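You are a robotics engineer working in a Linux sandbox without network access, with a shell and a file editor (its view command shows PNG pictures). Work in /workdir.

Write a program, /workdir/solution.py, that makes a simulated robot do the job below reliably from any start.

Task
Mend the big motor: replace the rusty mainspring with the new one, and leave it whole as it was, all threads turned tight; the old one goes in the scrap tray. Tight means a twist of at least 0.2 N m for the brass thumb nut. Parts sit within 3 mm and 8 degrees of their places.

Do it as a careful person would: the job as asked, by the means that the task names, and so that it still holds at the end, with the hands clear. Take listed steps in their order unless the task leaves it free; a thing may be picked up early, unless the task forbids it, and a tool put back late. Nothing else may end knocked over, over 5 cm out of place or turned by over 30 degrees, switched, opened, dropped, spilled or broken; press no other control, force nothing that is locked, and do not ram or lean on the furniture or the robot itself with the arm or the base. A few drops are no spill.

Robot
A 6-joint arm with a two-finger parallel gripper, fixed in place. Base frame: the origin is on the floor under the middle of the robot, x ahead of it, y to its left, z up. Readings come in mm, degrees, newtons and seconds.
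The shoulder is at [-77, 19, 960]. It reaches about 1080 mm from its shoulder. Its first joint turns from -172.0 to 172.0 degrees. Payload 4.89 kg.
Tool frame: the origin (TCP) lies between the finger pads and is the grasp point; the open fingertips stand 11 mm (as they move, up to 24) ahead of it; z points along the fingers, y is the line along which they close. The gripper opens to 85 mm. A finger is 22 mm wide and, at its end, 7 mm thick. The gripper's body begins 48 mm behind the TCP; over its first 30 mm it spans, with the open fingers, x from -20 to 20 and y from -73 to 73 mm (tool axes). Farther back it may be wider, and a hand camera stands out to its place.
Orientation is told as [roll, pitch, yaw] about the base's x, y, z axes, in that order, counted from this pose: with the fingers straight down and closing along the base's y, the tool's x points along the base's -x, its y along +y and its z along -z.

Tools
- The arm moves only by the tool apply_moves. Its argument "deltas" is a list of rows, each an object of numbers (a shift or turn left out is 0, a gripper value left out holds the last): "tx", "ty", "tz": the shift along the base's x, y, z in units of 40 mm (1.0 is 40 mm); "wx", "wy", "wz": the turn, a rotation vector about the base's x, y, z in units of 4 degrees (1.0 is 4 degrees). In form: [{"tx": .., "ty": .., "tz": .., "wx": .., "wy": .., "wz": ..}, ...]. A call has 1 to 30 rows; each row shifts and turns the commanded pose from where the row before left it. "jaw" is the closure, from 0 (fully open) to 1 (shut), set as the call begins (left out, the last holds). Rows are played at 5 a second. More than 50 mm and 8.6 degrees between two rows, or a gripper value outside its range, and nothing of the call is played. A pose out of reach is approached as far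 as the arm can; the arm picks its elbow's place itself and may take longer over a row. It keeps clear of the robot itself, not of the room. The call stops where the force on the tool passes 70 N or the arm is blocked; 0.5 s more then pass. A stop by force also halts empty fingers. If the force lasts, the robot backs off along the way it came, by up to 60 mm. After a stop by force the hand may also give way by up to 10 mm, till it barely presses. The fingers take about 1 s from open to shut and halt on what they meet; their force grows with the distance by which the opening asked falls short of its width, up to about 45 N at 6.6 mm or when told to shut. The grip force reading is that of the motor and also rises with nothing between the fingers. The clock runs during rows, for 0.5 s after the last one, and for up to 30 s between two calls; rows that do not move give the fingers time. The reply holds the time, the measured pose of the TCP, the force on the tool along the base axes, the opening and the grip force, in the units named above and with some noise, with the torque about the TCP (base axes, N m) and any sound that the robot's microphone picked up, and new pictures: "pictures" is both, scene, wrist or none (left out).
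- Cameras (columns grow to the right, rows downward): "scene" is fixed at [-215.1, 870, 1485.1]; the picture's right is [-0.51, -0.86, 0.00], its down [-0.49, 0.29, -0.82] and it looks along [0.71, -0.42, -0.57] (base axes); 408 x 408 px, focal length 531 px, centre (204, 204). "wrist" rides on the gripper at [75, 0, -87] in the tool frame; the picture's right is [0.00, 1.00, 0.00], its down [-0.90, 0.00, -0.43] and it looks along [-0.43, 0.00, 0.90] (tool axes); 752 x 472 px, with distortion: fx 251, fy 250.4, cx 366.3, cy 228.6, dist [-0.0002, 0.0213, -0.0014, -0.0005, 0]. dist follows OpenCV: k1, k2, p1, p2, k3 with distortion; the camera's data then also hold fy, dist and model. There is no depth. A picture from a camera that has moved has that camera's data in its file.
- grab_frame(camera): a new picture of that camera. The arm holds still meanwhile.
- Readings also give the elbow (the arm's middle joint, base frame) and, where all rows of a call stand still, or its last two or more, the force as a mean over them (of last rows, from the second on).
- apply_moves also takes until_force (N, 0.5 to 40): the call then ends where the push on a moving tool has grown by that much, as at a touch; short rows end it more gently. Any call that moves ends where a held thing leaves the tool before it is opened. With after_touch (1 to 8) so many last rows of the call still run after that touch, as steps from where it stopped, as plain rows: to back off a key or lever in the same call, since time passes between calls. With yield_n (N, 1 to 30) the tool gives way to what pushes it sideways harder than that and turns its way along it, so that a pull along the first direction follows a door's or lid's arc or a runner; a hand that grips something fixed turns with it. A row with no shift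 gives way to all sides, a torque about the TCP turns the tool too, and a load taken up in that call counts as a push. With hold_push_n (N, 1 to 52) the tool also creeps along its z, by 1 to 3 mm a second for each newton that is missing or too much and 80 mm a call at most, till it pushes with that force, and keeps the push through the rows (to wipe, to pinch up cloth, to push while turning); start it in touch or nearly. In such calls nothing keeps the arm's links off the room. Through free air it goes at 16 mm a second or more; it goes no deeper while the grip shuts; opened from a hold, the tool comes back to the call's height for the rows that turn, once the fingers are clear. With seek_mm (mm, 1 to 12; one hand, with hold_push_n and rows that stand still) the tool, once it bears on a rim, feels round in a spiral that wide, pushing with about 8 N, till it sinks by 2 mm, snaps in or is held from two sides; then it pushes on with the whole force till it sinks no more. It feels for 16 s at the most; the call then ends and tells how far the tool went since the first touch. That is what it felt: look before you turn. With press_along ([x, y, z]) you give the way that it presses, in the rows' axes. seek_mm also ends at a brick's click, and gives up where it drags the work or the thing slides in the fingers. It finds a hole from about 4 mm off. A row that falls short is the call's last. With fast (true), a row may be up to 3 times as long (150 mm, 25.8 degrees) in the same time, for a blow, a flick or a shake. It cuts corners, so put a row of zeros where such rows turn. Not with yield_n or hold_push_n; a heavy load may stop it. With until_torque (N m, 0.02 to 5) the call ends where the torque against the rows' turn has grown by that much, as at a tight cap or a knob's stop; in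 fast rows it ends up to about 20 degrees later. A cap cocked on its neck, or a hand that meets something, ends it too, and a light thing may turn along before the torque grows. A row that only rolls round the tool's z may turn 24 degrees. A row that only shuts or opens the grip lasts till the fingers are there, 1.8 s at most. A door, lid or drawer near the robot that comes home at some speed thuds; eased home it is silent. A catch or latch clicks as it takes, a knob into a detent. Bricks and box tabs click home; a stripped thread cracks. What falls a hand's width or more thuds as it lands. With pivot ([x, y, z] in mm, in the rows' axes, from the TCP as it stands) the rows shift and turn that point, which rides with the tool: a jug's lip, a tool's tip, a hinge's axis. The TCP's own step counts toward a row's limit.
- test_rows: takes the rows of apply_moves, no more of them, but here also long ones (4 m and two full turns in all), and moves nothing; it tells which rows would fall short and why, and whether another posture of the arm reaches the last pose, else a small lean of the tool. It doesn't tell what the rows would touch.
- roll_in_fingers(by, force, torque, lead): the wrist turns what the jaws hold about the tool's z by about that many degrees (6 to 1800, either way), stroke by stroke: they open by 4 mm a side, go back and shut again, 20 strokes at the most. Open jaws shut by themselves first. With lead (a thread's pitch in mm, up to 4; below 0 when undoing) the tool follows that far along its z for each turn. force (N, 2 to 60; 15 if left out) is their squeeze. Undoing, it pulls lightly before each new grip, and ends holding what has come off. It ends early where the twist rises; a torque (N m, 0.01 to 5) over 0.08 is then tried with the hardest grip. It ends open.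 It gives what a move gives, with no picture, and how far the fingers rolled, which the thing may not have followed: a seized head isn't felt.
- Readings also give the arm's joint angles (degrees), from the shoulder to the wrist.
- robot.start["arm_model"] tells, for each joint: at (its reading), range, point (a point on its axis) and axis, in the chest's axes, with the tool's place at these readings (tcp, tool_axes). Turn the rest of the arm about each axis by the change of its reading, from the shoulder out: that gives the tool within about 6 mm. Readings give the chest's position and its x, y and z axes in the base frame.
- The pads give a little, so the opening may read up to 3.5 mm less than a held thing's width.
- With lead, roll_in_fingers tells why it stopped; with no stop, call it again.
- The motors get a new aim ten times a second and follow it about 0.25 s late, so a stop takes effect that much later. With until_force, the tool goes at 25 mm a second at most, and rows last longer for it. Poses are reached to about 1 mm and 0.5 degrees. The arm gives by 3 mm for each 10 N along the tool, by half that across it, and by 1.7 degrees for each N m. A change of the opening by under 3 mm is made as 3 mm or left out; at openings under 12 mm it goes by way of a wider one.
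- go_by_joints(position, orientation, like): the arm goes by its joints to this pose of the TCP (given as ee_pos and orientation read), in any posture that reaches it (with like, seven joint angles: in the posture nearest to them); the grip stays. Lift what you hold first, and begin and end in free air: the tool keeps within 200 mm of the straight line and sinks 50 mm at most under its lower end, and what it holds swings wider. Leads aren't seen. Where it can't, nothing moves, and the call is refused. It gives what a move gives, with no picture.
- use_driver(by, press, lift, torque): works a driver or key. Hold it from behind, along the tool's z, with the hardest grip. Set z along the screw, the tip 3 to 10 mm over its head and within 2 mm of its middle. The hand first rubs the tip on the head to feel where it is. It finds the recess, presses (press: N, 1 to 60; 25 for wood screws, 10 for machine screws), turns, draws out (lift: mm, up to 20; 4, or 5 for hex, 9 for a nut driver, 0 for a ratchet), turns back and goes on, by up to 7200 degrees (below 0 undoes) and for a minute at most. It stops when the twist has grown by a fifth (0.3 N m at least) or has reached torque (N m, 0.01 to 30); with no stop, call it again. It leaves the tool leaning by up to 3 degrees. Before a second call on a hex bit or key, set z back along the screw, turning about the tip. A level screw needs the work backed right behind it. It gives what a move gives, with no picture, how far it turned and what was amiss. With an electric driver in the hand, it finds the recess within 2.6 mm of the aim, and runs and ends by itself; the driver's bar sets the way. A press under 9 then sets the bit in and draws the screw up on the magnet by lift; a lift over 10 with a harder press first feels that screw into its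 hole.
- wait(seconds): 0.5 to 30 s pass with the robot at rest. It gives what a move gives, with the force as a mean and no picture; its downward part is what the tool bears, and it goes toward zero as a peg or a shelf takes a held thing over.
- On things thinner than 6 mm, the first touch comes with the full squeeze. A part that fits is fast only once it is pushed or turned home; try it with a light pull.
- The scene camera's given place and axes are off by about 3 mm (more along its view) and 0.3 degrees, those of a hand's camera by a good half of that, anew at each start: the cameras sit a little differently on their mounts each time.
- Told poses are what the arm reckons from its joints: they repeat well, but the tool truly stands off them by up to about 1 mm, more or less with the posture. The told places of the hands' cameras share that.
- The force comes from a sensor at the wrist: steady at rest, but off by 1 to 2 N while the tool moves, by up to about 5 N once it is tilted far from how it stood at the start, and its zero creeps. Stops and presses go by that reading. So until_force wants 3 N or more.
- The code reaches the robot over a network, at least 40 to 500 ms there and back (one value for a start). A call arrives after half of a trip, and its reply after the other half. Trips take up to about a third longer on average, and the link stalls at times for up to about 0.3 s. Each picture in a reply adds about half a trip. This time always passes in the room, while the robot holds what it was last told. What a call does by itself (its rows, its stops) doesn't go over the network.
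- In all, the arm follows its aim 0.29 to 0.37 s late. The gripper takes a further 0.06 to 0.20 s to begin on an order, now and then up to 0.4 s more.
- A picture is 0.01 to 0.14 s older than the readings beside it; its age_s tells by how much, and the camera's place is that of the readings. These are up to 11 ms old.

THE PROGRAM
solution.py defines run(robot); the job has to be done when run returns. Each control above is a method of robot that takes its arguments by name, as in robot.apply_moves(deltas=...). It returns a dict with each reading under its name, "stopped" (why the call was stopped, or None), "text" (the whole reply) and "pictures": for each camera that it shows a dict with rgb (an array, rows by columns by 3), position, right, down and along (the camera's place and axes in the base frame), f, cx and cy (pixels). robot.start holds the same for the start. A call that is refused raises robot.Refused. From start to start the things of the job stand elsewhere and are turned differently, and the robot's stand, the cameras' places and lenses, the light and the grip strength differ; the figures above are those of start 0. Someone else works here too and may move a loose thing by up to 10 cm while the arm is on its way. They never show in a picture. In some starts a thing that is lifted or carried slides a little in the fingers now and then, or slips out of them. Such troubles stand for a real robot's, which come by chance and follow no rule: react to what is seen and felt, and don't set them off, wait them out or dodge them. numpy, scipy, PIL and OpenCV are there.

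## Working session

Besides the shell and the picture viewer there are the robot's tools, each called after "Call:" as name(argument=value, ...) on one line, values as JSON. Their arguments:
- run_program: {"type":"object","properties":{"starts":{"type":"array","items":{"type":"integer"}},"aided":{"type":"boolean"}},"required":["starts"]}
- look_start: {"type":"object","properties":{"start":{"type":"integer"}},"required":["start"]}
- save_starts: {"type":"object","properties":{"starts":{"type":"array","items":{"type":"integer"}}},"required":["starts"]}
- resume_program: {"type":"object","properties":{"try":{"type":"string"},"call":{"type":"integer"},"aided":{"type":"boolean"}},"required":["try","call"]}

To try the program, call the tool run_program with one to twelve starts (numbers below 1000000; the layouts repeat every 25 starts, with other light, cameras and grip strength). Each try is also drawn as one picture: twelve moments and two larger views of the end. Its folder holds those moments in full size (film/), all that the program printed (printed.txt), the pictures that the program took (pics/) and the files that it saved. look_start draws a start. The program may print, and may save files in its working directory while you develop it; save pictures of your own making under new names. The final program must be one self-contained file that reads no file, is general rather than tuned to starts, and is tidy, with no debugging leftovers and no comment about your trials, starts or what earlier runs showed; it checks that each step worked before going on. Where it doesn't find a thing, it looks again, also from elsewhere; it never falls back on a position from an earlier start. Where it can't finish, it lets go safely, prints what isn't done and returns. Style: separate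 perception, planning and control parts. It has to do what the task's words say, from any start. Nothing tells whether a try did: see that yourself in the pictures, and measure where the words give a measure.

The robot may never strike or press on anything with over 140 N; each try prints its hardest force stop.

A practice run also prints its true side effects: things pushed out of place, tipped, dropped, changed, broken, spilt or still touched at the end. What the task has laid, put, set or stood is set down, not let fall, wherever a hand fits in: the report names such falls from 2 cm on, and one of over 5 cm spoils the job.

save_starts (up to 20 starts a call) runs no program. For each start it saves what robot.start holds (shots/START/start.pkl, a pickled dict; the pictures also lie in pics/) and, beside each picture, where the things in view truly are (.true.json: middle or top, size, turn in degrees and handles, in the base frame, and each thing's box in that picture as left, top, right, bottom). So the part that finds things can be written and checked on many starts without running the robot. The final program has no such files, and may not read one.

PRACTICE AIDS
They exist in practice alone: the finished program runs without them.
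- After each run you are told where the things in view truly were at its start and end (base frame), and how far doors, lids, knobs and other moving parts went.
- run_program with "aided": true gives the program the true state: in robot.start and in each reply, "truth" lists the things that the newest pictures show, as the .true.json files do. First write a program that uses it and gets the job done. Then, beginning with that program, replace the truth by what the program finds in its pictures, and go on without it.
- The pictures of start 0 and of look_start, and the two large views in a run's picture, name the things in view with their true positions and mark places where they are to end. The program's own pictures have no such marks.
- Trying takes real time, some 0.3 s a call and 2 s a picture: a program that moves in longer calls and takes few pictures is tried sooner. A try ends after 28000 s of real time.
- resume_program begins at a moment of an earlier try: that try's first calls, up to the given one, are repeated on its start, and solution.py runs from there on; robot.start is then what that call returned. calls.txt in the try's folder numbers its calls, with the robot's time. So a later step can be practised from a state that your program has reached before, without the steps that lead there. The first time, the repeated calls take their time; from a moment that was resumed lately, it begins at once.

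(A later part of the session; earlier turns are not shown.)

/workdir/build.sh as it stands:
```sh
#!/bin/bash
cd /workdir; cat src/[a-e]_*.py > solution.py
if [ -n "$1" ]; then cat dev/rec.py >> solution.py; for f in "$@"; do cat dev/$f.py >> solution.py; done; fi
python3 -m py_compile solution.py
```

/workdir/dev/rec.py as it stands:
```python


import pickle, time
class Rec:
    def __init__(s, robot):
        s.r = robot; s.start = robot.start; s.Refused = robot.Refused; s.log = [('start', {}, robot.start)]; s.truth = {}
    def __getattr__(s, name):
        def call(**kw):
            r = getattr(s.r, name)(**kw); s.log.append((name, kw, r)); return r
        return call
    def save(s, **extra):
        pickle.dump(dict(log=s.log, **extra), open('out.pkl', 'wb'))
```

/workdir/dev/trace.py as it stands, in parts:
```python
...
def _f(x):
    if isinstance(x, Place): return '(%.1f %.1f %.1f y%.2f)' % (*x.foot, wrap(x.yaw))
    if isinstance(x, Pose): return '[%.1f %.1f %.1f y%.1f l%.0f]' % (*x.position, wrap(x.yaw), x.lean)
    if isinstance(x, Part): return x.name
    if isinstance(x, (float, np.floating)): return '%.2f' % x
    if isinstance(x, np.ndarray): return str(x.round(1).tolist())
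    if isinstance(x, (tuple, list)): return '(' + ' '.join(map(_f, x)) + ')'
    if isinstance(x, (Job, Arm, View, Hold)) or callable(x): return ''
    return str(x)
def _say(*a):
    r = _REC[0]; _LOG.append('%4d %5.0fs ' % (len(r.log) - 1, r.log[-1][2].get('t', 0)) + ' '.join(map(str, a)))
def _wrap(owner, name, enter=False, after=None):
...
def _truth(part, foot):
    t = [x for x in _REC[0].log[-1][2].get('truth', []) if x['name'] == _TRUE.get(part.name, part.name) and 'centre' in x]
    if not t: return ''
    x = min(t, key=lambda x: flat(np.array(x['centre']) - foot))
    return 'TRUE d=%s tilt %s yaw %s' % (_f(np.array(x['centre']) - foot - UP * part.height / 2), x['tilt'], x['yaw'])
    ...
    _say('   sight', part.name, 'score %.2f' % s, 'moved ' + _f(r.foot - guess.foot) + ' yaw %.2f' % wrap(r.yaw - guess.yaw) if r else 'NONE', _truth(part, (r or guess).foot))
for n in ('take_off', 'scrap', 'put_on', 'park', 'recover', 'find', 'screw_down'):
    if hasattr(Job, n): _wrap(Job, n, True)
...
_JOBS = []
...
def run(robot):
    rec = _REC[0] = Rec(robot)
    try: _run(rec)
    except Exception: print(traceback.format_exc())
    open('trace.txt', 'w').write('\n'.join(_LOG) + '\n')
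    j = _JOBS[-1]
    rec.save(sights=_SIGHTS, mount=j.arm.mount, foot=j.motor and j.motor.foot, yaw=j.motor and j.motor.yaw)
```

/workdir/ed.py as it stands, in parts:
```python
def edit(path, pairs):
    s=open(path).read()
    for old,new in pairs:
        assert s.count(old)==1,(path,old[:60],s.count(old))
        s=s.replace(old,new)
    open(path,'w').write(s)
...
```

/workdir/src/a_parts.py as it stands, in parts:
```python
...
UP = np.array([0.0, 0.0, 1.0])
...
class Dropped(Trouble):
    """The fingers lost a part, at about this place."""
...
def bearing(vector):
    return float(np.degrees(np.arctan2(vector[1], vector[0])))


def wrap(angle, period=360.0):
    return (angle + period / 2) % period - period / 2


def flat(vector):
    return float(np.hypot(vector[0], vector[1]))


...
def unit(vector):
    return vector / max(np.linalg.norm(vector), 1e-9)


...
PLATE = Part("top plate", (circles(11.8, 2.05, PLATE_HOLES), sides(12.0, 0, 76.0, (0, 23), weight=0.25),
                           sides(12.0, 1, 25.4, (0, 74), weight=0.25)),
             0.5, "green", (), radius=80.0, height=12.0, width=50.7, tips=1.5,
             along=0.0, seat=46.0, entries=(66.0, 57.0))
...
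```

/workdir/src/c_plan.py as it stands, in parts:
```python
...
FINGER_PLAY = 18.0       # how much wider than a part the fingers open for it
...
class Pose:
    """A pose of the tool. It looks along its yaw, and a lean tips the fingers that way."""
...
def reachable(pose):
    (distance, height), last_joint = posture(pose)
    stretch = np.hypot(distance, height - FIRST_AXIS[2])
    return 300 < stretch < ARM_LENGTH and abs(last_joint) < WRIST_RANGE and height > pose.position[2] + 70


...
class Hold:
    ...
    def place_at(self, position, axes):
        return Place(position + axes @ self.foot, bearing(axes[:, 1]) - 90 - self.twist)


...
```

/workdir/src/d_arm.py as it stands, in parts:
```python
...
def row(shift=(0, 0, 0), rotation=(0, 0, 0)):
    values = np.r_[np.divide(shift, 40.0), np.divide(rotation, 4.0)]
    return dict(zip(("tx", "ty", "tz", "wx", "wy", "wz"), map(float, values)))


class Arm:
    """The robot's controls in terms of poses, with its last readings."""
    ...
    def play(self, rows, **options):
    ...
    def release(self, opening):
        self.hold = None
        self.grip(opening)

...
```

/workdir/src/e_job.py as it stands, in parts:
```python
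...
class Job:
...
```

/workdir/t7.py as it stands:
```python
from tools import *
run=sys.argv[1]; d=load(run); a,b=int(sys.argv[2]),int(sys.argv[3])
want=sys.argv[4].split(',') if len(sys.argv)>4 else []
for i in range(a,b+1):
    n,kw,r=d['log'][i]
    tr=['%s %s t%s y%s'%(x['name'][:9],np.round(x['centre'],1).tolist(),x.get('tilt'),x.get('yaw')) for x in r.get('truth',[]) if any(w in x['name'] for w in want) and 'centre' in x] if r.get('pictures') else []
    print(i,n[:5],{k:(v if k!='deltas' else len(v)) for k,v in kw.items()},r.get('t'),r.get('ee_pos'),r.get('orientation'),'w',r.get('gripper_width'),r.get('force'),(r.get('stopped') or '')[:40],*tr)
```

```bash
cd /workdir && ./build.sh && python3 -c "import solution" && python3 -m pyflakes solution.py 2>&1 | head; awk 'length>120{print FILENAME": "FNR": "length}' src/*.py; sed -n 1,200p runs/018_start34/trace.txt | tail -80; ls runs/018_start34 runs/018_start34/pics | head -60
```

```text
python3.13: No module named pyflakes
src/a_parts.py: 154: 135
src/b_see.py: 343: 125
 213   926s   measure_hold () -> 0.40
 217   936s    sight new mainspring score 0.76 moved [0.4, -0.1, 0.0] yaw 0.00 TRUE d=[-0.7, 0.6, -0.8] tilt 1 yaw 50.0
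 217   936s   measure_hold () -> 0.37
 223   951s     feel ([-0.0, -0.0, -69.9] 5.00 2.00) True [488.5, 707.0, 801.8] foot (489.1 706.6 777.1 y-44.90) w 51.7
 230   968s     feel ([-0.0, -0.0, -10.0] 4.00 1.00) True [488.9, 706.9, 818.7]  w 8.7
 231   970s   feel_top ( new mainspring) -> 0.30
 231   970s > put_on ( train wheel)
 233   974s   motor (505.6 689.4 761.0 y-45.23)
 233   974s > find ( train wheel)
 235   980s    sight train wheel score 0.68 moved [-0.2, 0.2, 0.0] yaw 0.00 TRUE d=[-0.6, -0.1, -0.8] tilt 0 yaw -45.0
 235   980s   choose_grasp (train wheel (534.6 534.1 761.0 y-45.19) (505.6 689.4 761.0 y-45.23) ) -> [534.6 534.1 809.0 y134.8 l0]
 238   987s    sight train wheel score 0.58 moved [0.1, -0.0, 0.0] yaw 0.00 TRUE d=[-0.7, -0.1, -0.8] tilt 0 yaw -45.0
 240   991s    sight train wheel score 0.55 moved [0.1, -0.1, 0.0] yaw 0.00 TRUE d=[-0.7, 0.0, -0.8] tilt 0 yaw -45.0
 242   995s    sight train wheel score 0.38 moved [0.3, -0.0, 0.0] yaw 0.00 TRUE d=[-0.9, 0.0, -0.9] tilt 0 yaw -45.0
 242   995s   measure_hold () -> 0.28
 246  1004s    sight train wheel score 0.36 moved [0.0, -0.2, 0.0] yaw 0.00 TRUE d=[-0.4, 0.8, -1.7] tilt 0 yaw -45.0
 246  1004s   measure_hold () -> 0.18
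 252  1019s     feel ([-0.0, -0.0, -55.5] 5.00 2.00) True [514.3, 680.3, 825.3] foot (514.7 680.2 777.3 y-45.20) w 14.1
 259  1035s     feel ([-0.0, -0.0, -10.0] 4.00 1.00) True [514.3, 680.6, 838.2]  w 9.7
 260  1037s   feel_top ( train wheel) -> 0.30
 260  1037s > put_on ( ratchet wheel)
 262  1040s   motor (505.6 689.3 761.0 y-45.19)
 262  1040s > find ( ratchet wheel)
 264  1047s    sight ratchet wheel score 0.69 moved [0.3, -0.1, 0.0] yaw 0.00 TRUE d=[-0.6, 0.4, -0.8] tilt 0 yaw -45.0
 264  1047s   choose_grasp (ratchet wheel (654.6 652.6 761.0 y-45.24) (505.6 689.3 761.0 y-45.19) ) -> [654.6 652.6 792.5 y134.8 l0]
 267  1055s    sight ratchet wheel score 0.67 moved [-0.0, 0.2, 0.0] yaw 0.00 TRUE d=[-0.5, 0.2, -0.8] tilt 0 yaw -45.0
 269  1058s    sight ratchet wheel score 0.61 moved [0.0, 0.1, 0.0] yaw 0.00 TRUE d=[-0.6, 0.1, -0.8] tilt 0 yaw -45.0
 271  1062s    sight ratchet wheel score 0.54 moved [0.2, -0.2, 0.0] yaw 0.00 TRUE d=[-0.6, 0.2, -1.0] tilt 0 yaw -45.0
 271  1062s   measure_hold () -> 0.26
 275  1072s    sight ratchet wheel score 0.53 moved [0.2, -0.1, 0.0] yaw 0.00 TRUE d=[-1.0, -0.1, -1.1] tilt 1 yaw -45.0
 275  1072s   measure_hold () -> 0.24
 281  1086s     feel ([-0.0, -0.0, -51.5] 5.00 2.00) True [488.5, 706.4, 826.6] foot (488.8 706.2 795.1 y-45.20) w 15.6
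 288  1101s     feel ([-0.0, -0.0, -10.0] 4.00 1.00) True [489.1, 705.5, 838.1]  w 8.7
 289  1103s   feel_top ( ratchet wheel) -> 0.20
 289  1103s > put_on ( top plate)
 291  1107s   motor (505.7 689.6 761.0 y-45.24)
 291  1107s > find ( top plate)
 293  1114s    sight top plate score 0.79 moved [-0.1, -0.2, 0.0] yaw 0.00 TRUE d=[0.1, 0.5, -1.0] tilt 0 yaw -45.0
 293  1114s   choose_grasp (top plate (251.9 817.5 761.0 y-45.21) (505.7 689.6 761.0 y-45.24) ) -> [251.9 817.5 782.4 y134.8 l0]
 297  1127s    sight top plate score 0.78 moved [-0.3, 0.2, 0.0] yaw 0.03 TRUE d=[0.3, 0.3, -1.0] tilt 0 yaw -45.0
 299  1134s    sight top plate score 0.75 moved [0.1, 0.2, 0.0] yaw -0.03 TRUE d=[0.2, 0.2, -1.0] tilt 0 yaw -45.0
 301  1141s    sight top plate score 0.71 moved [0.2, -0.2, 0.0] yaw -0.05 TRUE d=[0.2, 0.4, -1.2] tilt 0 yaw -45.0
 301  1141s   measure_hold () -> 0.29
 305  1155s    sight top plate score 0.46 moved [0.1, -0.1, 0.0] yaw -0.04 TRUE d=[-0.8, 0.1, -1.3] tilt 1 yaw -45.0
 305  1155s   measure_hold () -> 0.14
 311  1169s     feel ([-0.0, -0.0, -9.0] 5.00 2.00) False [505.2, 689.8, 842.4] foot (505.6 689.4 820.9 y-45.29) w 50.7
 317  1179s     feel ([-0.0, -0.0, -20.0] 5.00 2.00) True [505.5, 690.0, 828.6] foot (505.9 689.9 807.1 y-45.29) w 50.7
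 324  1195s     feel ([-0.0, -0.0, -10.0] 4.00 1.00) True [528.7, 666.8, 842.5]  w 8.4
 325  1198s   feel_top ( top plate) -> 0.00
 325  1198s > put_on ( second thumb nut)
 327  1201s   motor (505.6 689.4 761.0 y-45.16)
 327  1201s > find ( second thumb nut)
 329  1209s    sight second thumb nut score 0.52 moved [-0.0, -0.1, 0.0] yaw 0.00 TRUE d=[-161.3, 193.2, 5.6] tilt 90 yaw -119.0
 329  1209s   choose_grasp (second thumb nut (836.3 561.8 761.0 y0.00) (505.6 689.4 761.0 y-45.16) ) -> [828.0 564.0 788.6 y-15.2 l26]
 332  1219s    sight second thumb nut score 0.46 moved [5.1, -4.8, 0.0] yaw 0.00 TRUE d=[-166.4, 198.0, 5.6] tilt 90 yaw -119.0
 332  1219s PRINT the second thumb nut is no longer where it was; trying again
 332  1219s > recover ()
 333  1222s > put_on ( second thumb nut)
 335  1229s   motor (505.7 689.5 761.0 y-45.22)
 335  1229s > find ( second thumb nut)
 337  1238s    sight second thumb nut score 0.51 moved [0.1, -0.1, 0.0] yaw 0.00 TRUE d=[-161.4, 193.3, 5.6] tilt 90 yaw -119.0
 337  1238s   choose_grasp (second thumb nut (836.4 561.7 761.0 y0.00) (505.7 689.5 761.0 y-45.22) ) -> [828.1 563.9 788.6 y-15.2 l26]
 345  1255s    sight second thumb nut score 0.46 moved [5.1, -4.6, 0.0] yaw 0.00 TRUE d=[-166.5, 197.9, 5.6] tilt 90 yaw -119.0
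 345  1255s PRINT the second thumb nut is no longer where it was; trying again
 345  1255s > recover ()
 346  1258s > put_on ( second thumb nut)
 348  1265s   motor (505.5 689.4 761.0 y-45.20)
 348  1265s > find ( second thumb nut)
 350  1274s    sight second thumb nut score 0.52 moved [-0.2, 0.2, 0.0] yaw 0.00 TRUE d=[-161.3, 193.2, 5.6] tilt 90 yaw -119.0
 350  1274s   choose_grasp (second thumb nut (836.3 561.8 761.0 y0.00) (505.5 689.4 761.0 y-45.20) ) -> [828.0 564.1 788.6 y-15.2 l26]
 354  1284s    sight second thumb nut score 0.44 moved [4.8, -4.7, 0.0] yaw 0.00 TRUE d=[-166.1, 197.8, 5.6] tilt 90 yaw -119.0
 354  1284s PRINT the second thumb nut is no longer where it was; trying again
 354  1284s > recover ()
 355  1288s > put_on ( second thumb nut)
 357  1295s   motor (505.4 689.5 761.0 y-45.23)
 357  1295s > find ( second thumb nut)
 359  1303s    sight second thumb nut score 0.52 moved [0.2, -0.1, 0.0] yaw 0.00 TRUE d=[-161.4, 193.2, 5.6] tilt 90 yaw -119.0
 359  1303s   choose_grasp (second thumb nut (836.4 561.8 761.0 y0.00) (505.4 689.5 761.0 y-45.23) ) -> [828.1 564.0 788.6 y-15.2 l26]
 362  1312s    sight second thumb nut score 0.47 moved [5.0, -4.8, 0.0] yaw 0.00 TRUE d=[-166.4, 198.0, 5.6] tilt 90 yaw -119.0
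 362  1312s PRINT the second thumb nut is no longer where it was; trying again
runs/018_start34:
calls.txt
film
film.png
out.pkl
pics
printed.txt
solution.py
trace.txt

runs/018_start34/pics:
000_scene.json
000_scene.png
000_wrist.json
000_wrist.png
001_scene.json
001_scene.png
005_wrist.json
005_wrist.png
008_wrist.json
008_wrist.png
011_wrist.json
011_wrist.png
013_wrist.json
013_wrist.png
016_wrist.json
016_wrist.png
019_wrist.json
019_wrist.png
030_wrist.json
030_wrist.png
034_wrist.json
034_wrist.png
037_wrist.json
037_wrist.png
039_wrist.json
039_wrist.png
042_wrist.json
042_wrist.png
045_wrist.json
045_wrist.png
047_wrist.json
047_wrist.png
074_wrist.json
074_wrist.png
077_wrist.json
077_wrist.png
108_wrist.json
108_wrist.png
110_wrist.json
110_wrist.png
135_wrist.json
135_wrist.png
137_wrist.json
137_wrist.png
139_wrist.json
139_wrist.png
141_wrist.json
141_wrist.png
162_wrist.json
```

```bash
cd /workdir && python3 - <<'EOF'
from ed import *
edit('dev/trace.py', [
("    if isinstance(x, Part): return x.name\n",
 "    if isinstance(x, Part): return x.name\n    if isinstance(x, Lie): return '<%.1f %.1f %.1f tilt %.0f to %.0f>' % (*x.middle, x.tilt, bearing(x.axis))\n"),
("for n in ('take_off', 'scrap', 'put_on', 'park', 'recover', 'find', 'screw_down'):",
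 """_LIES = []; _FITS = []
_wrap(globals(), 'refine_lie', after=lambda r, *a: _FITS.append(r))
def _lie(r, views, part, line):
    fits = sorted(_FITS, key=lambda f: -f[0]); _FITS.clear()
    n = len(_REC[0].log) - 1
    _LIES.append((n, part.name, line, [v.rgb for v in views] and [i for i in range(n + 1) if any(_REC[0].log[i][2].get('pictures', {}).get('wrist', {}).get('rgb') is v.rgb for v in views)]))
    _say('   lie', part.name, _f(r), 'fits', ' '.join('%.2f/%.0f' % (s, l.tilt) for s, l in fits[:4]), _truth(part, fits[0][1].middle - UP * part.height / 2))
_wrap(globals(), 'sight_lie', after=_lie)
_wrap(globals(), 'new_things', after=lambda r, *a: _say('   new things', _f(r)))
_wrap(globals(), 'stray_grasps', after=lambda r, *a: _say('   stray grasp', _f(r[0][0]), 'hold lean', r[0][1].lean, _f(r[0][1].foot)))
for n in ('take_off', 'scrap', 'put_on', 'park', 'recover', 'find', 'screw_down', 'stand_up', 'find_stray'):"""),
("rec.save(sights=_SIGHTS,", "rec.save(sights=_SIGHTS, lies=_LIES,"),
])
EOF
./build.sh trace && python3 -c "import solution" && cat ed.py && python3 t7.py 018_start34 95 110 nut | cut -c1-260
```

```text
def edit(path, pairs):
    s=open(path).read()
    for old,new in pairs:
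        assert s.count(old)==1,(path,old[:60],s.count(old))
        s=s.replace(old,new)
    open(path,'w').write(s)
def swap(path, start, end, new):
    s=open(path).read(); assert s.count(start)==1,(start,s.count(start))
    a=s.index(start); b=s.index(end,a+1) if end else len(s)
    open(path,'w').write(s[:a]+new+s[b:])
95 roll_ {'by': -1080, 'lead': -1.0, 'force': 30, 'torque': 0.6} 475.9 [550.4, 644.7, 847.3] [0.5, -0.7, -165.4] w 37.6 [0.9, -0.8, -0.1] 
96 apply {'deltas': 12} 479.4 [550.1, 644.5, 847.5] [0.0, -0.1, 135.0] w 37.6 [0.9, -0.9, -0.1] 
97 roll_ {'by': -1080, 'lead': -1.0, 'force': 30, 'torque': 0.6} 546.4 [550.4, 644.3, 851.2] [-0.6, -0.4, -165.4] w 37.6 [0.8, -1.0, -0.1] 
98 apply {'deltas': 12} 550.0 [550.5, 644.5, 850.0] [0.1, 0.0, 134.8] w 37.6 [0.6, -0.2, 0.2] 
99 roll_ {'by': -1080, 'lead': -1.0, 'force': 30, 'torque': 0.6} 614.6 [550.6, 644.2, 858.7] [-0.4, 0.1, -165.1] w 24.9 [0.8, -0.1, -0.3] it has come off its thread and is still 
100 apply {'deltas': 6, 'until_force': 12.0} 617.0 [550.4, 644.4, 874.2] [-0.4, 0.1, -165.1] w 24.9 [0.4, -0.2, -0.2] 
101 apply {'deltas': 12} 619.6 [621.6, 650.8, 873.9] [0.1, -0.1, 153.7] w 0.0 [-0.1, -0.4, 0.1] stopped in row 8: the held thing left th
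102 apply {'deltas': 2} 621.1 [621.9, 651.0, 883.3] [0.0, 0.0, 153.7] w 0.0 [0.3, -0.4, 0.4] 
103 apply {'deltas': 6, 'jaw': 0.0} 623.4 [621.9, 650.9, 883.2] [0.0, 0.0, 135.0] w 85.1 [1.1, -0.3, 0.1] 
104 apply {'deltas': 1, 'pictures': 'wrist'} 624.7 [621.9, 650.9, 883.1] [0.0, 0.0, 135.0] w 85.1 [0.6, -0.2, 0.0]  brass thu [406.0, 803.0, 766.0] t0 y-86.0 brass thu [675.0, 755.0, 773.0] t90 y-119.0
105 apply {'deltas': 15, 'jaw': 0.0} 629.0 [628.3, 658.7, 930.7] [-0.2, -0.2, 49.2] w 85.1 [0.4, -0.6, 0.4] 
106 apply {'deltas': 1, 'pictures': 'wrist'} 630.5 [628.3, 658.7, 930.6] [-0.2, -0.2, 49.2] w 85.1 [0.5, -0.4, 0.6]  brass thu [406.0, 803.0, 766.0] t0 y-86.0 brass thu [675.0, 755.0, 773.0] t90 y-119.0
107 apply {'deltas': 10, 'jaw': 0.0} 634.1 [789.6, 521.9, 882.6] [0.5, 0.2, 35.4] w 85.1 [0.7, -0.5, 0.7] 
108 apply {'deltas': 1, 'pictures': 'wrist'} 635.4 [789.6, 522.0, 882.7] [0.5, 0.2, 35.5] w 85.1 [0.6, -0.4, 0.4]  brass thu [406.0, 803.0, 766.0] t0 y-86.0 brass thu [675.0, 755.0, 773.0] t90 y-119.0
109 apply {'deltas': 17, 'jaw': 0.0} 640.1 [477.7, 719.3, 900.9] [0.0, -0.1, 134.7] w 85.1 [1.4, -0.4, 0.5] 
110 apply {'deltas': 1, 'pictures': 'wrist'} 641.4 [477.8, 719.1, 900.8] [0.0, -0.1, 134.6] w 85.1 [1.5, -0.5, 0.3]  brass thu [406.0, 803.0, 766.0] t0 y-86.0 brass thu [675.0, 755.0, 773.0] t90 y-119.0
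```

```bash
cd /workdir && cat > dev/chaos.py <<'EOF'

# practice only: let parts fall in mid-carry, to exercise the recovery
CHAOS_P, CHAOS_MAX, CHAOS_PLATE = 0.8, 2, False
_RNG = [None]; _DROPS = {}; _LAST = [None]
_move = Arm.move
def _chaos_move(self, goal, speed=35.0, opening=None):
    if _RNG[0] is None:
        _RNG[0] = np.random.default_rng(int(self.robot.start['pictures']['wrist']['rgb'].sum()) % 100000)
    rng, hold = _RNG[0], self.hold
    job = _JOBS[-1]
    key = hold and (hold.part.name, _STEP[0])
    if hold and not hold.lean and key not in _DROPS and flat(goal.position - self.position) > 40 and (CHAOS_PLATE or hold.part is not PLATE):
        _DROPS[key] = True
        if rng.random() < CHAOS_P:
            f = rng.uniform(0.1, 0.9); start = self.pose
            lean = rng.choice([0, 0, 0, -15, -30, 15])
            mid = Pose(start.position + f * (goal.position - start.position) + (8 if lean else 0) * UP, start.yaw + f * wrap(goal.yaw - start.yaw), float(lean))
            if reachable(mid):
                _move(self, mid, speed)
                self.hold = None
                way = unit(goal.position - start.position) * 25
                self.play([row(way)] * 2 + [row()], jaw=float(np.clip(1 - (self.opening + 10) / 85, 0, 1)))
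                _say('CHAOS drop', hold.part.name, 'f %.2f lean %d' % (f, lean), _f(self.position))
                dropped = Dropped(hold.part, hold.place_at(self.position, self.axes))
                self.release(hold.part.width + FINGER_PLAY)
                raise dropped
    return _move(self, goal, speed, opening)
Arm.move = _chaos_move
_STEP = [0]
_persist = Job.persist
def _chaos_persist(self, step, part):
    _STEP[0] += 1
    return _persist(self, step, part)
Job.persist = _chaos_persist
EOF
./build.sh trace
```

```text
(no output)
```

Call:
run_program(starts=[17,19,20,23,34,14], aided=true)

```text
start 17: the program ran to its end; ended at 1792 s after 496 calls; force stops 0; side effects: none; picture: runs/019_start17/film.png
truly, at the start (base frame, mm): new mainspring middle [711.0, 367.0, 769.0], turned -148.0 degrees; brass train wheel middle [656.0, 539.0, 795.0], turned -45.0 degrees; green top plate middle [647.0, 548.0, 812.0], turned -45.0 degrees; brass thumb nut middle [602.0, 593.0, 824.0], turned -45.0 degrees; brass thumb nut middle [692.0, 503.0, 824.0], turned -45.0 degrees; black winding knob middle [630.0, 565.0, 832.0], turned -45.0 degrees; rusty mainspring middle [630.0, 565.0, 785.0], turned -45.0 degrees; scrap tray top [856.0, 332.0, 764.0], turned -45.0 degrees; big clockwork motor middle [647.0, 548.0, 798.0], turned -45.0 degrees
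truly, at the end (base frame, mm): new mainspring middle [630.0, 565.0, 785.0], turned -149.0 degrees; brass train wheel middle [656.0, 539.0, 795.0], turned -45.0 degrees; green top plate middle [646.0, 548.0, 812.0], turned -45.0 degrees; brass thumb nut middle [602.0, 593.0, 824.0], turned 5.0 degrees; brass thumb nut middle [692.0, 503.0, 824.0], turned 16.0 degrees; black winding knob middle [630.0, 565.0, 832.0], turned -44.0 degrees; rusty mainspring middle [855.0, 332.0, 773.0], turned -135.0 degrees; scrap tray top [856.0, 332.0, 764.0], turned -45.0 degrees; big clockwork motor middle [647.0, 548.0, 798.0], turned -45.0 degrees; zero button middle [881.0, 605.0, 783.0], slid to -0.0 (shut 0.0, open 3.0); tachometer spindle middle [827.0, 688.0, 770.0], turned to -0.0 degrees (shut 0.0, open 360.0); hand tachometer middle [870.0, 622.0, 772.0], turned 123.0 degrees; broken mainspring middle [891.0, 497.0, 764.0], turned -45.0 degrees; scrap tray middle [856.0, 332.0, 772.0], turned -45.0 degrees; cork work board middle [675.0, 838.0, 764.0], turned -44.0 degrees; black lead plug middle [895.0, 767.0, 767.0], turned -45.0 degrees
truly, parts that move: zero button slides from 0 (shut) to 3 (open) mm: -0 at the start, -0 to -0 on the way, -0 at the end; tachometer spindle turns from 0 (shut) to 360 (open) degrees: -0 at the start, -0 to -0 on the way, -0 at the end; tachometer pointer turns from 0 (shut) to 270 (open) degrees: 0 at the start, 0 to 0 on the way, 0 at the end; smooth black clockwork motor winding square turns from 0 (shut) to -360 (open) degrees: 0 at the start, 0 to 0 on the way, 0 at the end; smooth black clockwork motor drive shaft turns from 0 (shut) to 360 (open) degrees: 0 at the start, 0 to 0 on the way, 0 at the end; kitchen scale tare button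 slides from 0 (shut) to 2 (open) mm: -0 at the start, -0 to -0 on the way, -0 at the end; electric motor reversing lever turns from 0 (shut) to 28 (open) degrees: 0 at the start, 0 to 0 on the way, 0 at the end; smooth black motor brake lever turns from 0 (shut) to -22 (open) degrees: 0 at the start, 0 to 0 on the way, 0 at the end
the top plate slipped out of the fingers; trying again
the top plate slipped out of the fingers; trying again
The motor is mended.

start 19: the program ran to its end; ended at 1207 s after 345 calls; force stops 0; side effects: none; picture: runs/019_start19/film.png
truly, at the start (base frame, mm): new mainspring middle [611.0, 413.0, 769.0], turned -110.0 degrees; brass train wheel middle [550.0, 575.0, 795.0], turned -45.0 degrees; green top plate middle [541.0, 583.0, 812.0], turned -45.0 degrees; brass thumb nut middle [496.0, 628.0, 824.0], turned -45.0 degrees; brass thumb nut middle [586.0, 538.0, 824.0], turned -45.0 degrees; black winding knob middle [524.0, 600.0, 832.0], turned -45.0 degrees; rusty mainspring middle [524.0, 600.0, 785.0], turned -45.0 degrees; scrap tray top [750.0, 368.0, 764.0], turned -45.0 degrees
truly, at the end (base frame, mm): new mainspring middle [566.0, 410.0, 769.0], turned -108.0 degrees; ratchet wheel middle [524.0, 600.0, 804.0], turned -45.0 degrees; brass train wheel middle [550.0, 575.0, 795.0], turned -45.0 degrees; green top plate middle [541.0, 583.0, 812.0], turned -45.0 degrees; brass thumb nut middle [413.0, 653.0, 772.0], turned -135.0 degrees; brass thumb nut middle [586.0, 538.0, 824.0], turned -45.0 degrees; black winding knob middle [606.0, 676.0, 769.0], turned -45.0 degrees; rusty mainspring middle [524.0, 600.0, 785.0], turned -45.0 degrees; scrap tray top [750.0, 368.0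, 764.0], turned -45.0 degrees; big clockwork motor middle [541.0, 583.0, 798.0], turned -45.0 degrees; zero button middle [775.0, 640.0, 783.0], slid to -0.0 (shut 0.0, open 3.0); tachometer spindle middle [721.0, 724.0, 770.0], turned to -0.0 degrees (shut 0.0, open 360.0); hand tachometer middle [764.0, 657.0, 772.0], turned 123.0 degrees; broken mainspring middle [785.0, 533.0, 764.0], turned -45.0 degrees; scrap tray middle [750.0, 368.0, 772.0], turned -45.0 degrees; cork work board middle [569.0, 873.0, 764.0], turned -44.0 degrees
truly, parts that move: zero button slides from 0 (shut) to 3 (open) mm: -0 at the start, -0 to -0 on the way, -0 at the end; tachometer pointer turns from 0 (shut) to 270 (open) degrees: 0 at the start, 0 to 0 on the way, 0 at the end; tachometer spindle turns from 0 (shut) to 360 (open) degrees: -0 at the start, -0 to -0 on the way, -0 at the end; smooth black clockwork motor winding square turns from 0 (shut) to -360 (open) degrees: 0 at the start, 0 to 0 on the way, 0 at the end; kitchen scale tare button slides from 0 (shut) to 2 (open) mm: -0 at the start, -0 to -0 on the way, -0 at the end; electric motor reversing lever turns from 0 (shut) to 28 (open) degrees: 0 at the start, 0 to 0 on the way, 0 at the end; outer terminal nut turns from 0 (shut) to 360 (open) degrees: -0 at the start, -0 to -0 on the way, -0 at the end; inner terminal nut turns from 0 (shut) to 360 (open) degrees: -0 at the start, -0 to -0 on the way, -0 at the end
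the first thumb nut slipped out of the fingers; trying again
the fingers met something on the way to the first thumb nut; trying again
the fingers did not close on the first thumb nut; trying again
the fingers did not close on the first thumb nut; trying again
the fingers did not close on the first thumb nut; trying again
the fingers did not close on the first thumb nut; trying again
the fingers did not close on the first thumb nut; trying again
Stopped: the fingers did not close on the first thumb nut. Not done: take off the first thumb nut; take off the second thumb nut; take off the top plate; take off the ratchet wheel; take off the train wheel; put the rusty mainspring in the scrap tray; put on the new mainspring; put on the train wheel; put on the ratchet wheel; put on the top plate; put on the second thumb nut; put on the first thumb nut; put on the winding knob.

start 20: the program ran to its end; ended at 1879 s after 516 calls; force stops 0; side effects: none; picture: runs/019_start20/film.png
truly, at the start (base frame, mm): new mainspring middle [726.0, 517.0, 769.0], turned 179.0 degrees; brass train wheel middle [585.0, 610.0, 795.0], turned -45.0 degrees; green top plate middle [576.0, 619.0, 812.0], turned -45.0 degrees; brass thumb nut middle [531.0, 664.0, 824.0], turned -45.0 degrees; brass thumb nut middle [621.0, 574.0, 824.0], turned -45.0 degrees; black winding knob middle [559.0, 636.0, 832.0], turned -45.0 degrees; rusty mainspring middle [559.0, 636.0, 785.0], turned -45.0 degrees; scrap tray top [785.0, 403.0, 764.0], turned -45.0 degrees
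truly, at the end (base frame, mm): new mainspring middle [560.0, 636.0, 785.0], turned 180.0 degrees; brass train wheel middle [585.0, 610.0, 795.0], turned -48.0 degrees; green top plate middle [577.0, 618.0, 812.0], turned -45.0 degrees; brass thumb nut middle [532.0, 664.0, 824.0], turned 42.0 degrees; brass thumb nut middle [621.0, 574.0, 824.0], turned 25.0 degrees; black winding knob middle [559.0, 636.0, 832.0], turned 34.0 degrees; rusty mainspring middle [784.0, 403.0, 773.0], turned -134.0 degrees; scrap tray top [785.0, 403.0, 764.0], turned -45.0 degrees; big clockwork motor middle [576.0, 619.0, 798.0], turned -45.0 degrees; zero button middle [810.0, 676.0, 783.0], slid to -0.0 (shut 0.0, open 3.0); tachometer spindle middle [756.0, 759.0, 770.0], turned to -0.0 degrees (shut 0.0, open 360.0); hand tachometer middle [799.0, 692.0, 772.0], turned 123.0 degrees; broken mainspring middle [820.0, 568.0, 764.0], turned -45.0 degrees; scrap tray middle [785.0, 403.0, 772.0], turned -45.0 degrees; cork work board middle [605.0, 909.0, 764.0], turned -44.0 degrees; black lead plug middle [824.0, 838.0, 767.0], turned -45.0 degrees
truly, parts that move: zero button slides from 0 (shut) to 3 (open) mm: -0 at the start, -0 to -0 on the way, -0 at the end; tachometer spindle turns from 0 (shut) to 360 (open) degrees: -0 at the start, -0 to -0 on the way, -0 at the end; tachometer pointer turns from 0 (shut) to 270 (open) degrees: 0 at the start, 0 to 0 on the way, 0 at the end; kitchen scale tare button slides from 0 (shut) to 2 (open) mm: -0 at the start, -0 to -0 on the way, -0 at the end; smooth black clockwork motor winding square turns from 0 (shut) to -360 (open) degrees: 0 at the start, 0 to 0 on the way, 0 at the end; smooth black clockwork motor drive shaft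 turns from 0 (shut) to 360 (open) degrees: 0 at the start, 0 to 0 on the way, 0 at the end; electric motor reversing lever turns from 0 (shut) to 28 (open) degrees: 0 at the start, 0 to 0 on the way, 0 at the end; outer terminal nut turns from 0 (shut) to 360 (open) degrees: -0 at the start, -0 to -0 on the way, -0 at the end
the train wheel slipped out of the fingers; trying again
the winding knob is no longer where it was; trying again
The motor is mended.

start 23: the program ran to its end; ended at 1701 s after 490 calls; force stops 0; side effects: none; picture: runs/019_start23/film.png
truly, at the start (base frame, mm): new mainspring middle [521.0, 525.0, 769.0], turned 2.0 degrees; brass train wheel middle [620.0, 575.0, 795.0], turned -45.0 degrees; green top plate middle [612.0, 583.0, 812.0], turned -45.0 degrees; brass thumb nut middle [567.0, 628.0, 824.0], turned -45.0 degrees; brass thumb nut middle [657.0, 538.0, 824.0], turned -45.0 degrees; black winding knob middle [595.0, 600.0, 832.0], turned -45.0 degrees; rusty mainspring middle [595.0, 600.0, 785.0], turned -45.0 degrees; scrap tray top [820.0, 368.0, 764.0], turned -45.0 degrees
truly, at the end (base frame, mm): new mainspring middle [595.0, 600.0, 785.0], turned 46.0 degrees; brass train wheel middle [620.0, 574.0, 795.0], turned -9.0 degrees; green top plate middle [612.0, 583.0, 812.0], turned -45.0 degrees; brass thumb nut middle [567.0, 628.0, 824.0], turned 43.0 degrees; brass thumb nut middle [656.0, 538.0, 824.0], turned 19.0 degrees; black winding knob middle [594.0, 600.0, 832.0], turned -34.0 degrees; rusty mainspring middle [819.0, 368.0, 773.0], turned -135.0 degrees; scrap tray top [820.0, 368.0, 764.0], turned -45.0 degrees; big clockwork motor middle [611.0, 583.0, 798.0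], turned -45.0 degrees; zero button middle [845.0, 640.0, 783.0], slid to -0.0 (shut 0.0, open 3.0); tachometer spindle middle [791.0, 723.0, 770.0], turned to -0.0 degrees (shut 0.0, open 360.0); hand tachometer middle [834.0, 657.0, 772.0], turned 123.0 degrees; broken mainspring middle [855.0, 533.0, 764.0], turned -45.0 degrees; scrap tray middle [820.0, 368.0, 772.0], turned -45.0 degrees; cork work board middle [640.0, 873.0, 764.0], turned -44.0 degrees; black lead plug middle [859.0, 803.0, 767.0], turned -45.0 degrees
truly, parts that move: zero button slides from 0 (shut) to 3 (open) mm: -0 at the start, -0 to -0 on the way, -0 at the end; tachometer spindle turns from 0 (shut) to 360 (open) degrees: -0 at the start, -0 to -0 on the way, -0 at the end; tachometer pointer turns from 0 (shut) to 270 (open) degrees: 0 at the start, 0 to 0 on the way, 0 at the end; smooth black clockwork motor winding square turns from 0 (shut) to -360 (open) degrees: 0 at the start, 0 to 0 on the way, 0 at the end; smooth black clockwork motor drive shaft turns from 0 (shut) to 360 (open) degrees: 0 at the start, 0 to 0 on the way, 0 at the end; kitchen scale tare button slides from 0 (shut) to 2 (open) mm: -0 at the start, -0 to -0 on the way, -0 at the end; electric motor reversing lever turns from 0 (shut) to 28 (open) degrees: 0 at the start, 0 to 0 on the way, 0 at the end; smooth black motor brake lever turns from 0 (shut) to -22 (open) degrees: 0 at the start, 0 to 0 on the way, 0 at the end
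the train wheel is no longer where it was; trying again
The motor is mended.

start 34: the program ran to its end; ended at 1760 s after 447 calls; force stops 0; side effects: none; picture: runs/019_start34/film.png
truly, at the start (base frame, mm): new mainspring middle [436.0, 607.0, 769.0], turned 110.0 degrees; brass train wheel middle [514.0, 681.0, 795.0], turned -45.0 degrees; green top plate middle [506.0, 689.0, 812.0], turned -45.0 degrees; brass thumb nut middle [461.0, 734.0, 824.0], turned -45.0 degrees; brass thumb nut middle [550.0, 645.0, 824.0], turned -45.0 degrees; black winding knob middle [489.0, 706.0, 832.0], turned -45.0 degrees; rusty mainspring middle [489.0, 706.0, 785.0], turned -45.0 degrees; scrap tray top [642.0, 544.0, 764.0], turned 99.0 degrees
truly, at the end (base frame, mm): new mainspring middle [489.0, 706.0, 785.0], turned 170.0 degrees; brass train wheel middle [514.0, 680.0, 795.0], turned -45.0 degrees; green top plate middle [505.0, 689.0, 812.0], turned -45.0 degrees; brass thumb nut middle [461.0, 734.0, 824.0], turned -114.0 degrees; brass thumb nut middle [550.0, 644.0, 824.0], turned 45.0 degrees; black winding knob middle [488.0, 706.0, 832.0], turned -45.0 degrees; rusty mainspring middle [641.0, 544.0, 773.0], turned -171.0 degrees; scrap tray top [642.0, 544.0, 764.0], turned 99.0 degrees; big clockwork motor middle [505.0, 689.0, 798.0], turned -45.0 degrees; scrap tray middle [642.0, 544.0, 772.0], turned 99.0 degrees; tachometer spindle middle [685.0, 830.0, 770.0], turned to -0.0 degrees (shut 0.0, open 360.0); hand tachometer middle [728.0, 763.0, 772.0], turned 123.0 degrees; broken mainspring middle [749.0, 639.0, 764.0], turned -45.0 degrees; cork work board middle [534.0, 979.0, 764.0], turned -44.0 degrees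; black lead plug middle [753.0, 909.0, 767.0], turned -45.0 degrees
truly, parts that move: zero button slides from 0 (shut) to 3 (open) mm: -0 at the start, -0 to -0 on the way, -0 at the end; tachometer spindle turns from 0 (shut) to 360 (open) degrees: -0 at the start, -0 to -0 on the way, -0 at the end; tachometer pointer turns from 0 (shut) to 270 (open) degrees: 0 at the start, 0 to 0 on the way, 0 at the end; kitchen scale tare button slides from 0 (shut) to 2 (open) mm: -0 at the start, -0 to -0 on the way, -0 at the end; smooth black clockwork motor winding square turns from 0 (shut) to -360 (open) degrees: 0 at the start, 0 to 0 on the way, 0 at the end; smooth black clockwork motor drive shaft turns from 0 (shut) to 360 (open) degrees: 0 at the start, 0 to 0 on the way, 0 at the end; electric motor reversing lever turns from 0 (shut) to 28 (open) degrees: 0 at the start, 0 to 0 on the way, 0 at the end; smooth black motor brake lever turns from 0 (shut) to -22 (open) degrees: 0 at the start, 0 to 0 on the way, 0 at the end
The motor is mended.

start 14: the program ran to its end; ended at 188 s after 72 calls; force stops 0; side effects: k4 knob is still touched; picture: runs/019_start14/film.png
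truly, at the start (base frame, mm): new mainspring middle [669.0, 348.0, 769.0], turned -119.0 degrees; brass train wheel middle [620.0, 504.0, 795.0], turned -45.0 degrees; green top plate middle [611.0, 513.0, 812.0], turned -45.0 degrees; brass thumb nut middle [567.0, 558.0, 824.0], turned -45.0 degrees; brass thumb nut middle [656.0, 468.0, 824.0], turned -45.0 degrees; black winding knob middle [594.0, 530.0, 832.0], turned -45.0 degrees; rusty mainspring middle [594.0, 530.0, 785.0], turned -45.0 degrees; scrap tray top [820.0, 297.0, 764.0], turned -45.0 degrees
truly, at the end (base frame, mm): new mainspring middle [669.0, 348.0, 769.0], turned -119.0 degrees; ratchet wheel middle [594.0, 530.0, 804.0], turned -45.0 degrees; brass train wheel middle [620.0, 504.0, 795.0], turned -45.0 degrees; green top plate middle [611.0, 513.0, 812.0], turned -45.0 degrees; brass thumb nut middle [567.0, 558.0, 824.0], turned -45.0 degrees; brass thumb nut middle [656.0, 468.0, 824.0], turned -45.0 degrees; black winding knob middle [641.0, 599.0, 852.0], turned 85.0 degrees; rusty mainspring middle [594.0, 530.0, 785.0], turned -45.0 degrees; scrap tray top [820.0, 297.0, 764.0], turned -45.0 degrees; big clockwork motor middle [611.0, 513.0, 798.0], turned -45.0 degrees; hand tachometer middle [834.0, 587.0, 772.0], turned 123.0 degrees; zero button middle [845.0, 570.0, 783.0], slid to -0.0 (shut 0.0, open 3.0); cork work board middle [640.0, 803.0, 764.0], turned -44.0 degrees; black lead plug middle [859.0, 732.0, 767.0], turned -45.0 degrees; broken mainspring middle [855.0, 462.0, 764.0], turned -45.0 degrees; red lead plug middle [855.0, 807.0, 767.0], turned -45.0 degrees
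truly, parts that move: zero button slides from 0 (shut) to 3 (open) mm: -0 at the start, -0 to -0 on the way, -0 at the end; tachometer spindle turns from 0 (shut) to 360 (open) degrees: -0 at the start, -0 to -0 on the way, -0 at the end; tachometer pointer turns from 0 (shut) to 270 (open) degrees: 0 at the start, 0 to 0 on the way, 0 at the end; smooth black clockwork motor winding square turns from 0 (shut) to -360 (open) degrees: 0 at the start, 0 to 0 on the way, 0 at the end; smooth black clockwork motor drive shaft turns from 0 (shut) to 360 (open) degrees: 0 at the start, 0 to 0 on the way, 0 at the end; kitchen scale tare button slides from 0 (shut) to 2 (open) mm: -0 at the start, -0 to -0 on the way, -0 at the end
the winding knob slipped out of the fingers; trying again
the arm did not get where it was sent; trying again
Stopped: the arm did not get where it was sent. Not done: take off the winding knob; take off the first thumb nut; take off the second thumb nut; take off the top plate; take off the ratchet wheel; take off the train wheel; put the rusty mainspring in the scrap tray; put on the new mainspring; put on the train wheel; put on the ratchet wheel; put on the top plate; put on the second thumb nut; put on the first thumb nut; put on the winding knob.
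The hand could not be drawn clear: the arm did not get where it was sent.
```

```bash
cd /workdir; tail -n +14 runs/019_start14/trace.txt | cut -c1-200; python3 t7.py 019_start14 54 72 knob | cut -c1-250
```

```text
  33    87s    sight new mainspring score 0.94 moved [0.1, -0.0, 0.0] yaw 0.00 TRUE d=[0.5, 1.6, -0.4] tilt 0 yaw -119.0
  33    87s > take_off ( winding knob)
  35    92s   motor (611.7 511.8 760.3 y-44.94)
  39   102s     feel ([-0.0, -0.0, -10.0] 4.00 1.00) True [594.7, 528.7, 865.1]  w 8.3
  40   104s   feel_top ( winding knob) -> 0.10
  44   113s     ! heard: pop
  44   113s     feel ([0.0, 0.0, 26.5] 30.00 3.00) False [594.4, 528.3, 873.3] foot (594.5 528.4 847.5 y-45.10) w 30.1
  44   113s > park ()
  44   113s   choose_spot ( (611.7 511.8 760.3 y-44.94)  ) -> (675.2 603.8 760.3 y-44.94)
  46   118s PRINT the winding knob slipped out of the fingers; trying again
  46   118s > recover ( the winding knob slipped out of the fingers)
  47   120s > take_off ( winding knob)
  47   120s > find ( winding knob)
  47   120s > find_stray ( winding knob)
  49   123s    new things ([655.6, 608.4, 772.3] [444.6, 840.6, 772.3] [442.7, 878.0, 772.3] [556.0, 928.5, 772.3])
  55   140s    lie winding knob <657.4 610.6 767.6 tilt 176 to 152> fits 0.63/176 0.63/176 0.63/4 0.63/4 TRUE d=[-0.4, 0.4, 1.4] tilt 0 yaw -7.0
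  55   140s > stand_up ( winding knob <657.4 610.6 767.6 tilt 176 to 152>)
  55   140s    stray grasp [650.6 614.5 785.4 y-30.0 l25] hold lean -60.0 [-12.2, -0.0, 26.8]
  63   172s     feel ([0.0, 0.0, 89.7] 12.00 3.00) False [650.4, 614.3, 875.2] foot (669.7 603.0 856.1 y149.66) w 29.4
  63   172s > park ()
  63   172s   choose_spot ( (611.7 511.8 760.3 y-44.94)  ) -> (675.2 603.8 760.3 y-44.94)
  64   176s     ! out of reach, approached as far as the arm can: row 13 (row 13: joint 3 at its end (1 is at the shoulder); short by 2.0 mm and 4.0
  65   177s     ! out of reach, approached as far as the arm can: row 2 (row 2: joint 3 at its end (1 is at the shoulder); short by 2.0 mm and 5.0 d
  66   179s     ! out of reach, approached as far as the arm can: row 2 (row 2: joint 3 at its end (1 is at the shoulder); short by 2.0 mm and 6.0 d
  66   179s PRINT the arm did not get where it was sent; trying again
  66   179s > recover ( the arm did not get where it was sent)
  66   179s > park ()
  66   179s   choose_spot ( (611.7 511.8 760.3 y-44.94)  ) -> (675.2 603.8 760.3 y-44.94)
  67   180s     ! out of reach, approached as far as the arm can: row 2 (row 2: joint 3 at its end (1 is at the shoulder); short by 2.0 mm and 6.0 d
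  68   182s     ! out of reach, approached as far as the arm can: row 2 (row 2: joint 3 at its end (1 is at the shoulder); short by 2.0 mm and 6.0 d
  69   183s     ! out of reach, approached as far as the arm can: row 2 (row 2: joint 3 at its end (1 is at the shoulder); short by 2.0 mm and 5.0 d
  69   183s PRINT Stopped: the arm did not get where it was sent. Not done: take off the winding knob; take off the first thumb nut; take off the second thumb nut; take off the top plate; take off the
  69   183s > recover ()
  69   183s > park ()
  69   183s   choose_spot ( (611.7 511.8 760.3 y-44.94)  ) -> (675.2 603.8 760.3 y-44.94)
  70   185s     ! out of reach, approached as far as the arm can: row 2 (row 2: joint 3 at its end (1 is at the shoulder); short by 2.0 mm and 5.0 d
  71   186s     ! out of reach, approached as far as the arm can: row 2 (row 2: joint 3 at its end (1 is at the shoulder); short by 2.0 mm and 6.0 d
  72   188s     ! out of reach, approached as far as the arm can: row 2 (row 2: joint 3 at its end (1 is at the shoulder); short by 3.0 mm and 5.0 d
  72   188s PRINT The hand could not be drawn clear: the arm did not get where it was sent.
54 apply {'deltas': 18, 'jaw': 0.0} 138.4 [654.5, 601.9, 882.3] [0.1, 0.1, -64.9] w 85.1 [0.4, 0.1, 0.1] 
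55 apply {'deltas': 1, 'pictures': 'wrist'} 139.7 [654.4, 601.9, 882.3] [0.1, 0.1, -64.9] w 85.1 [0.5, 0.4, 0.4]  black win [657.0, 611.0, 769.0] t0 y-7.0
56 apply {'deltas': 9, 'jaw': 0.4964705882352941} 151.5 [650.5, 614.4, 882.2] [0.0, -25.1, -30.3] w 43.2 [-0.7, 0.2, 0.0] 
57 apply {'deltas': 20, 'until_force': 8.0} 156.7 [651.2, 614.5, 786.2] [0.0, -25.0, -30.3] w 43.2 [-0.6, 0.2, 0.2] 
58 apply {'deltas': 2} 158.1 [651.1, 614.4, 786.2] [0.0, -25.0, -29.8] w 43.2 [-0.9, 0.4, 0.4] 
59 apply {'deltas': 2} 159.5 [650.3, 614.1, 785.1] [0.0, -25.0, -29.8] w 43.2 [-0.6, 0.2, 0.0] 
60 apply {'deltas': 2} 161.0 [650.8, 615.4, 785.1] [0.0, -25.0, -29.8] w 43.2 [-0.9, 0.5, -0.1] 
61 apply {'deltas': 2} 162.4 [650.3, 614.4, 785.1] [0.0, -25.0, -30.3] w 43.2 [-0.4, 0.1, 0.2] 
62 apply {'deltas': 3, 'jaw': 1.0} 164.8 [650.3, 614.4, 785.6] [-0.1, -25.0, -30.3] w 29.4 [-0.5, 0.8, 1.2] 
63 apply {'deltas': 30, 'until_force': 12.0} 171.8 [650.4, 614.3, 875.2] [-0.1, -25.0, -30.3] w 29.4 [-0.6, 0.5, -0.8] 
64 apply {'deltas': 29} 175.8 [654.6, 613.7, 873.2] [0.1, 12.4, 43.1] w 29.4 [0.2, -0.1, -0.6] 
65 apply {'deltas': 18} 177.3 [653.5, 611.9, 873.3] [-0.2, 12.8, 44.8] w 29.4 [0.1, 0.2, -0.2] 
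66 apply {'deltas': 17} 178.9 [652.0, 610.6, 872.9] [0.0, 13.3, 46.5] w 29.4 [0.5, 0.0, -0.6] 
67 apply {'deltas': 17} 180.5 [651.0, 609.8, 873.2] [0.1, 13.5, 47.9] w 29.4 [0.9, 0.3, 0.3] 
68 apply {'deltas': 17} 181.9 [649.1, 608.5, 871.8] [-0.1, 14.1, 49.3] w 29.4 [0.5, 0.3, -0.4] 
69 apply {'deltas': 17} 183.3 [648.5, 606.4, 871.5] [-0.3, 14.7, 50.8] w 29.4 [0.5, 0.6, -0.2] 
70 apply {'deltas': 17} 184.8 [646.6, 605.1, 871.2] [0.0, 15.2, 52.8] w 29.4 [0.6, 0.0, 0.0] 
71 apply {'deltas': 16} 186.3 [646.0, 603.9, 870.8] [-0.5, 15.6, 54.3] w 29.4 [0.3, -0.2, -0.4] 
72 apply {'deltas': 16} 187.8 [644.0, 602.1, 869.8] [-0.1, 16.2, 56.0] w 29.4 [0.3, 0.1, -0.2] 
```

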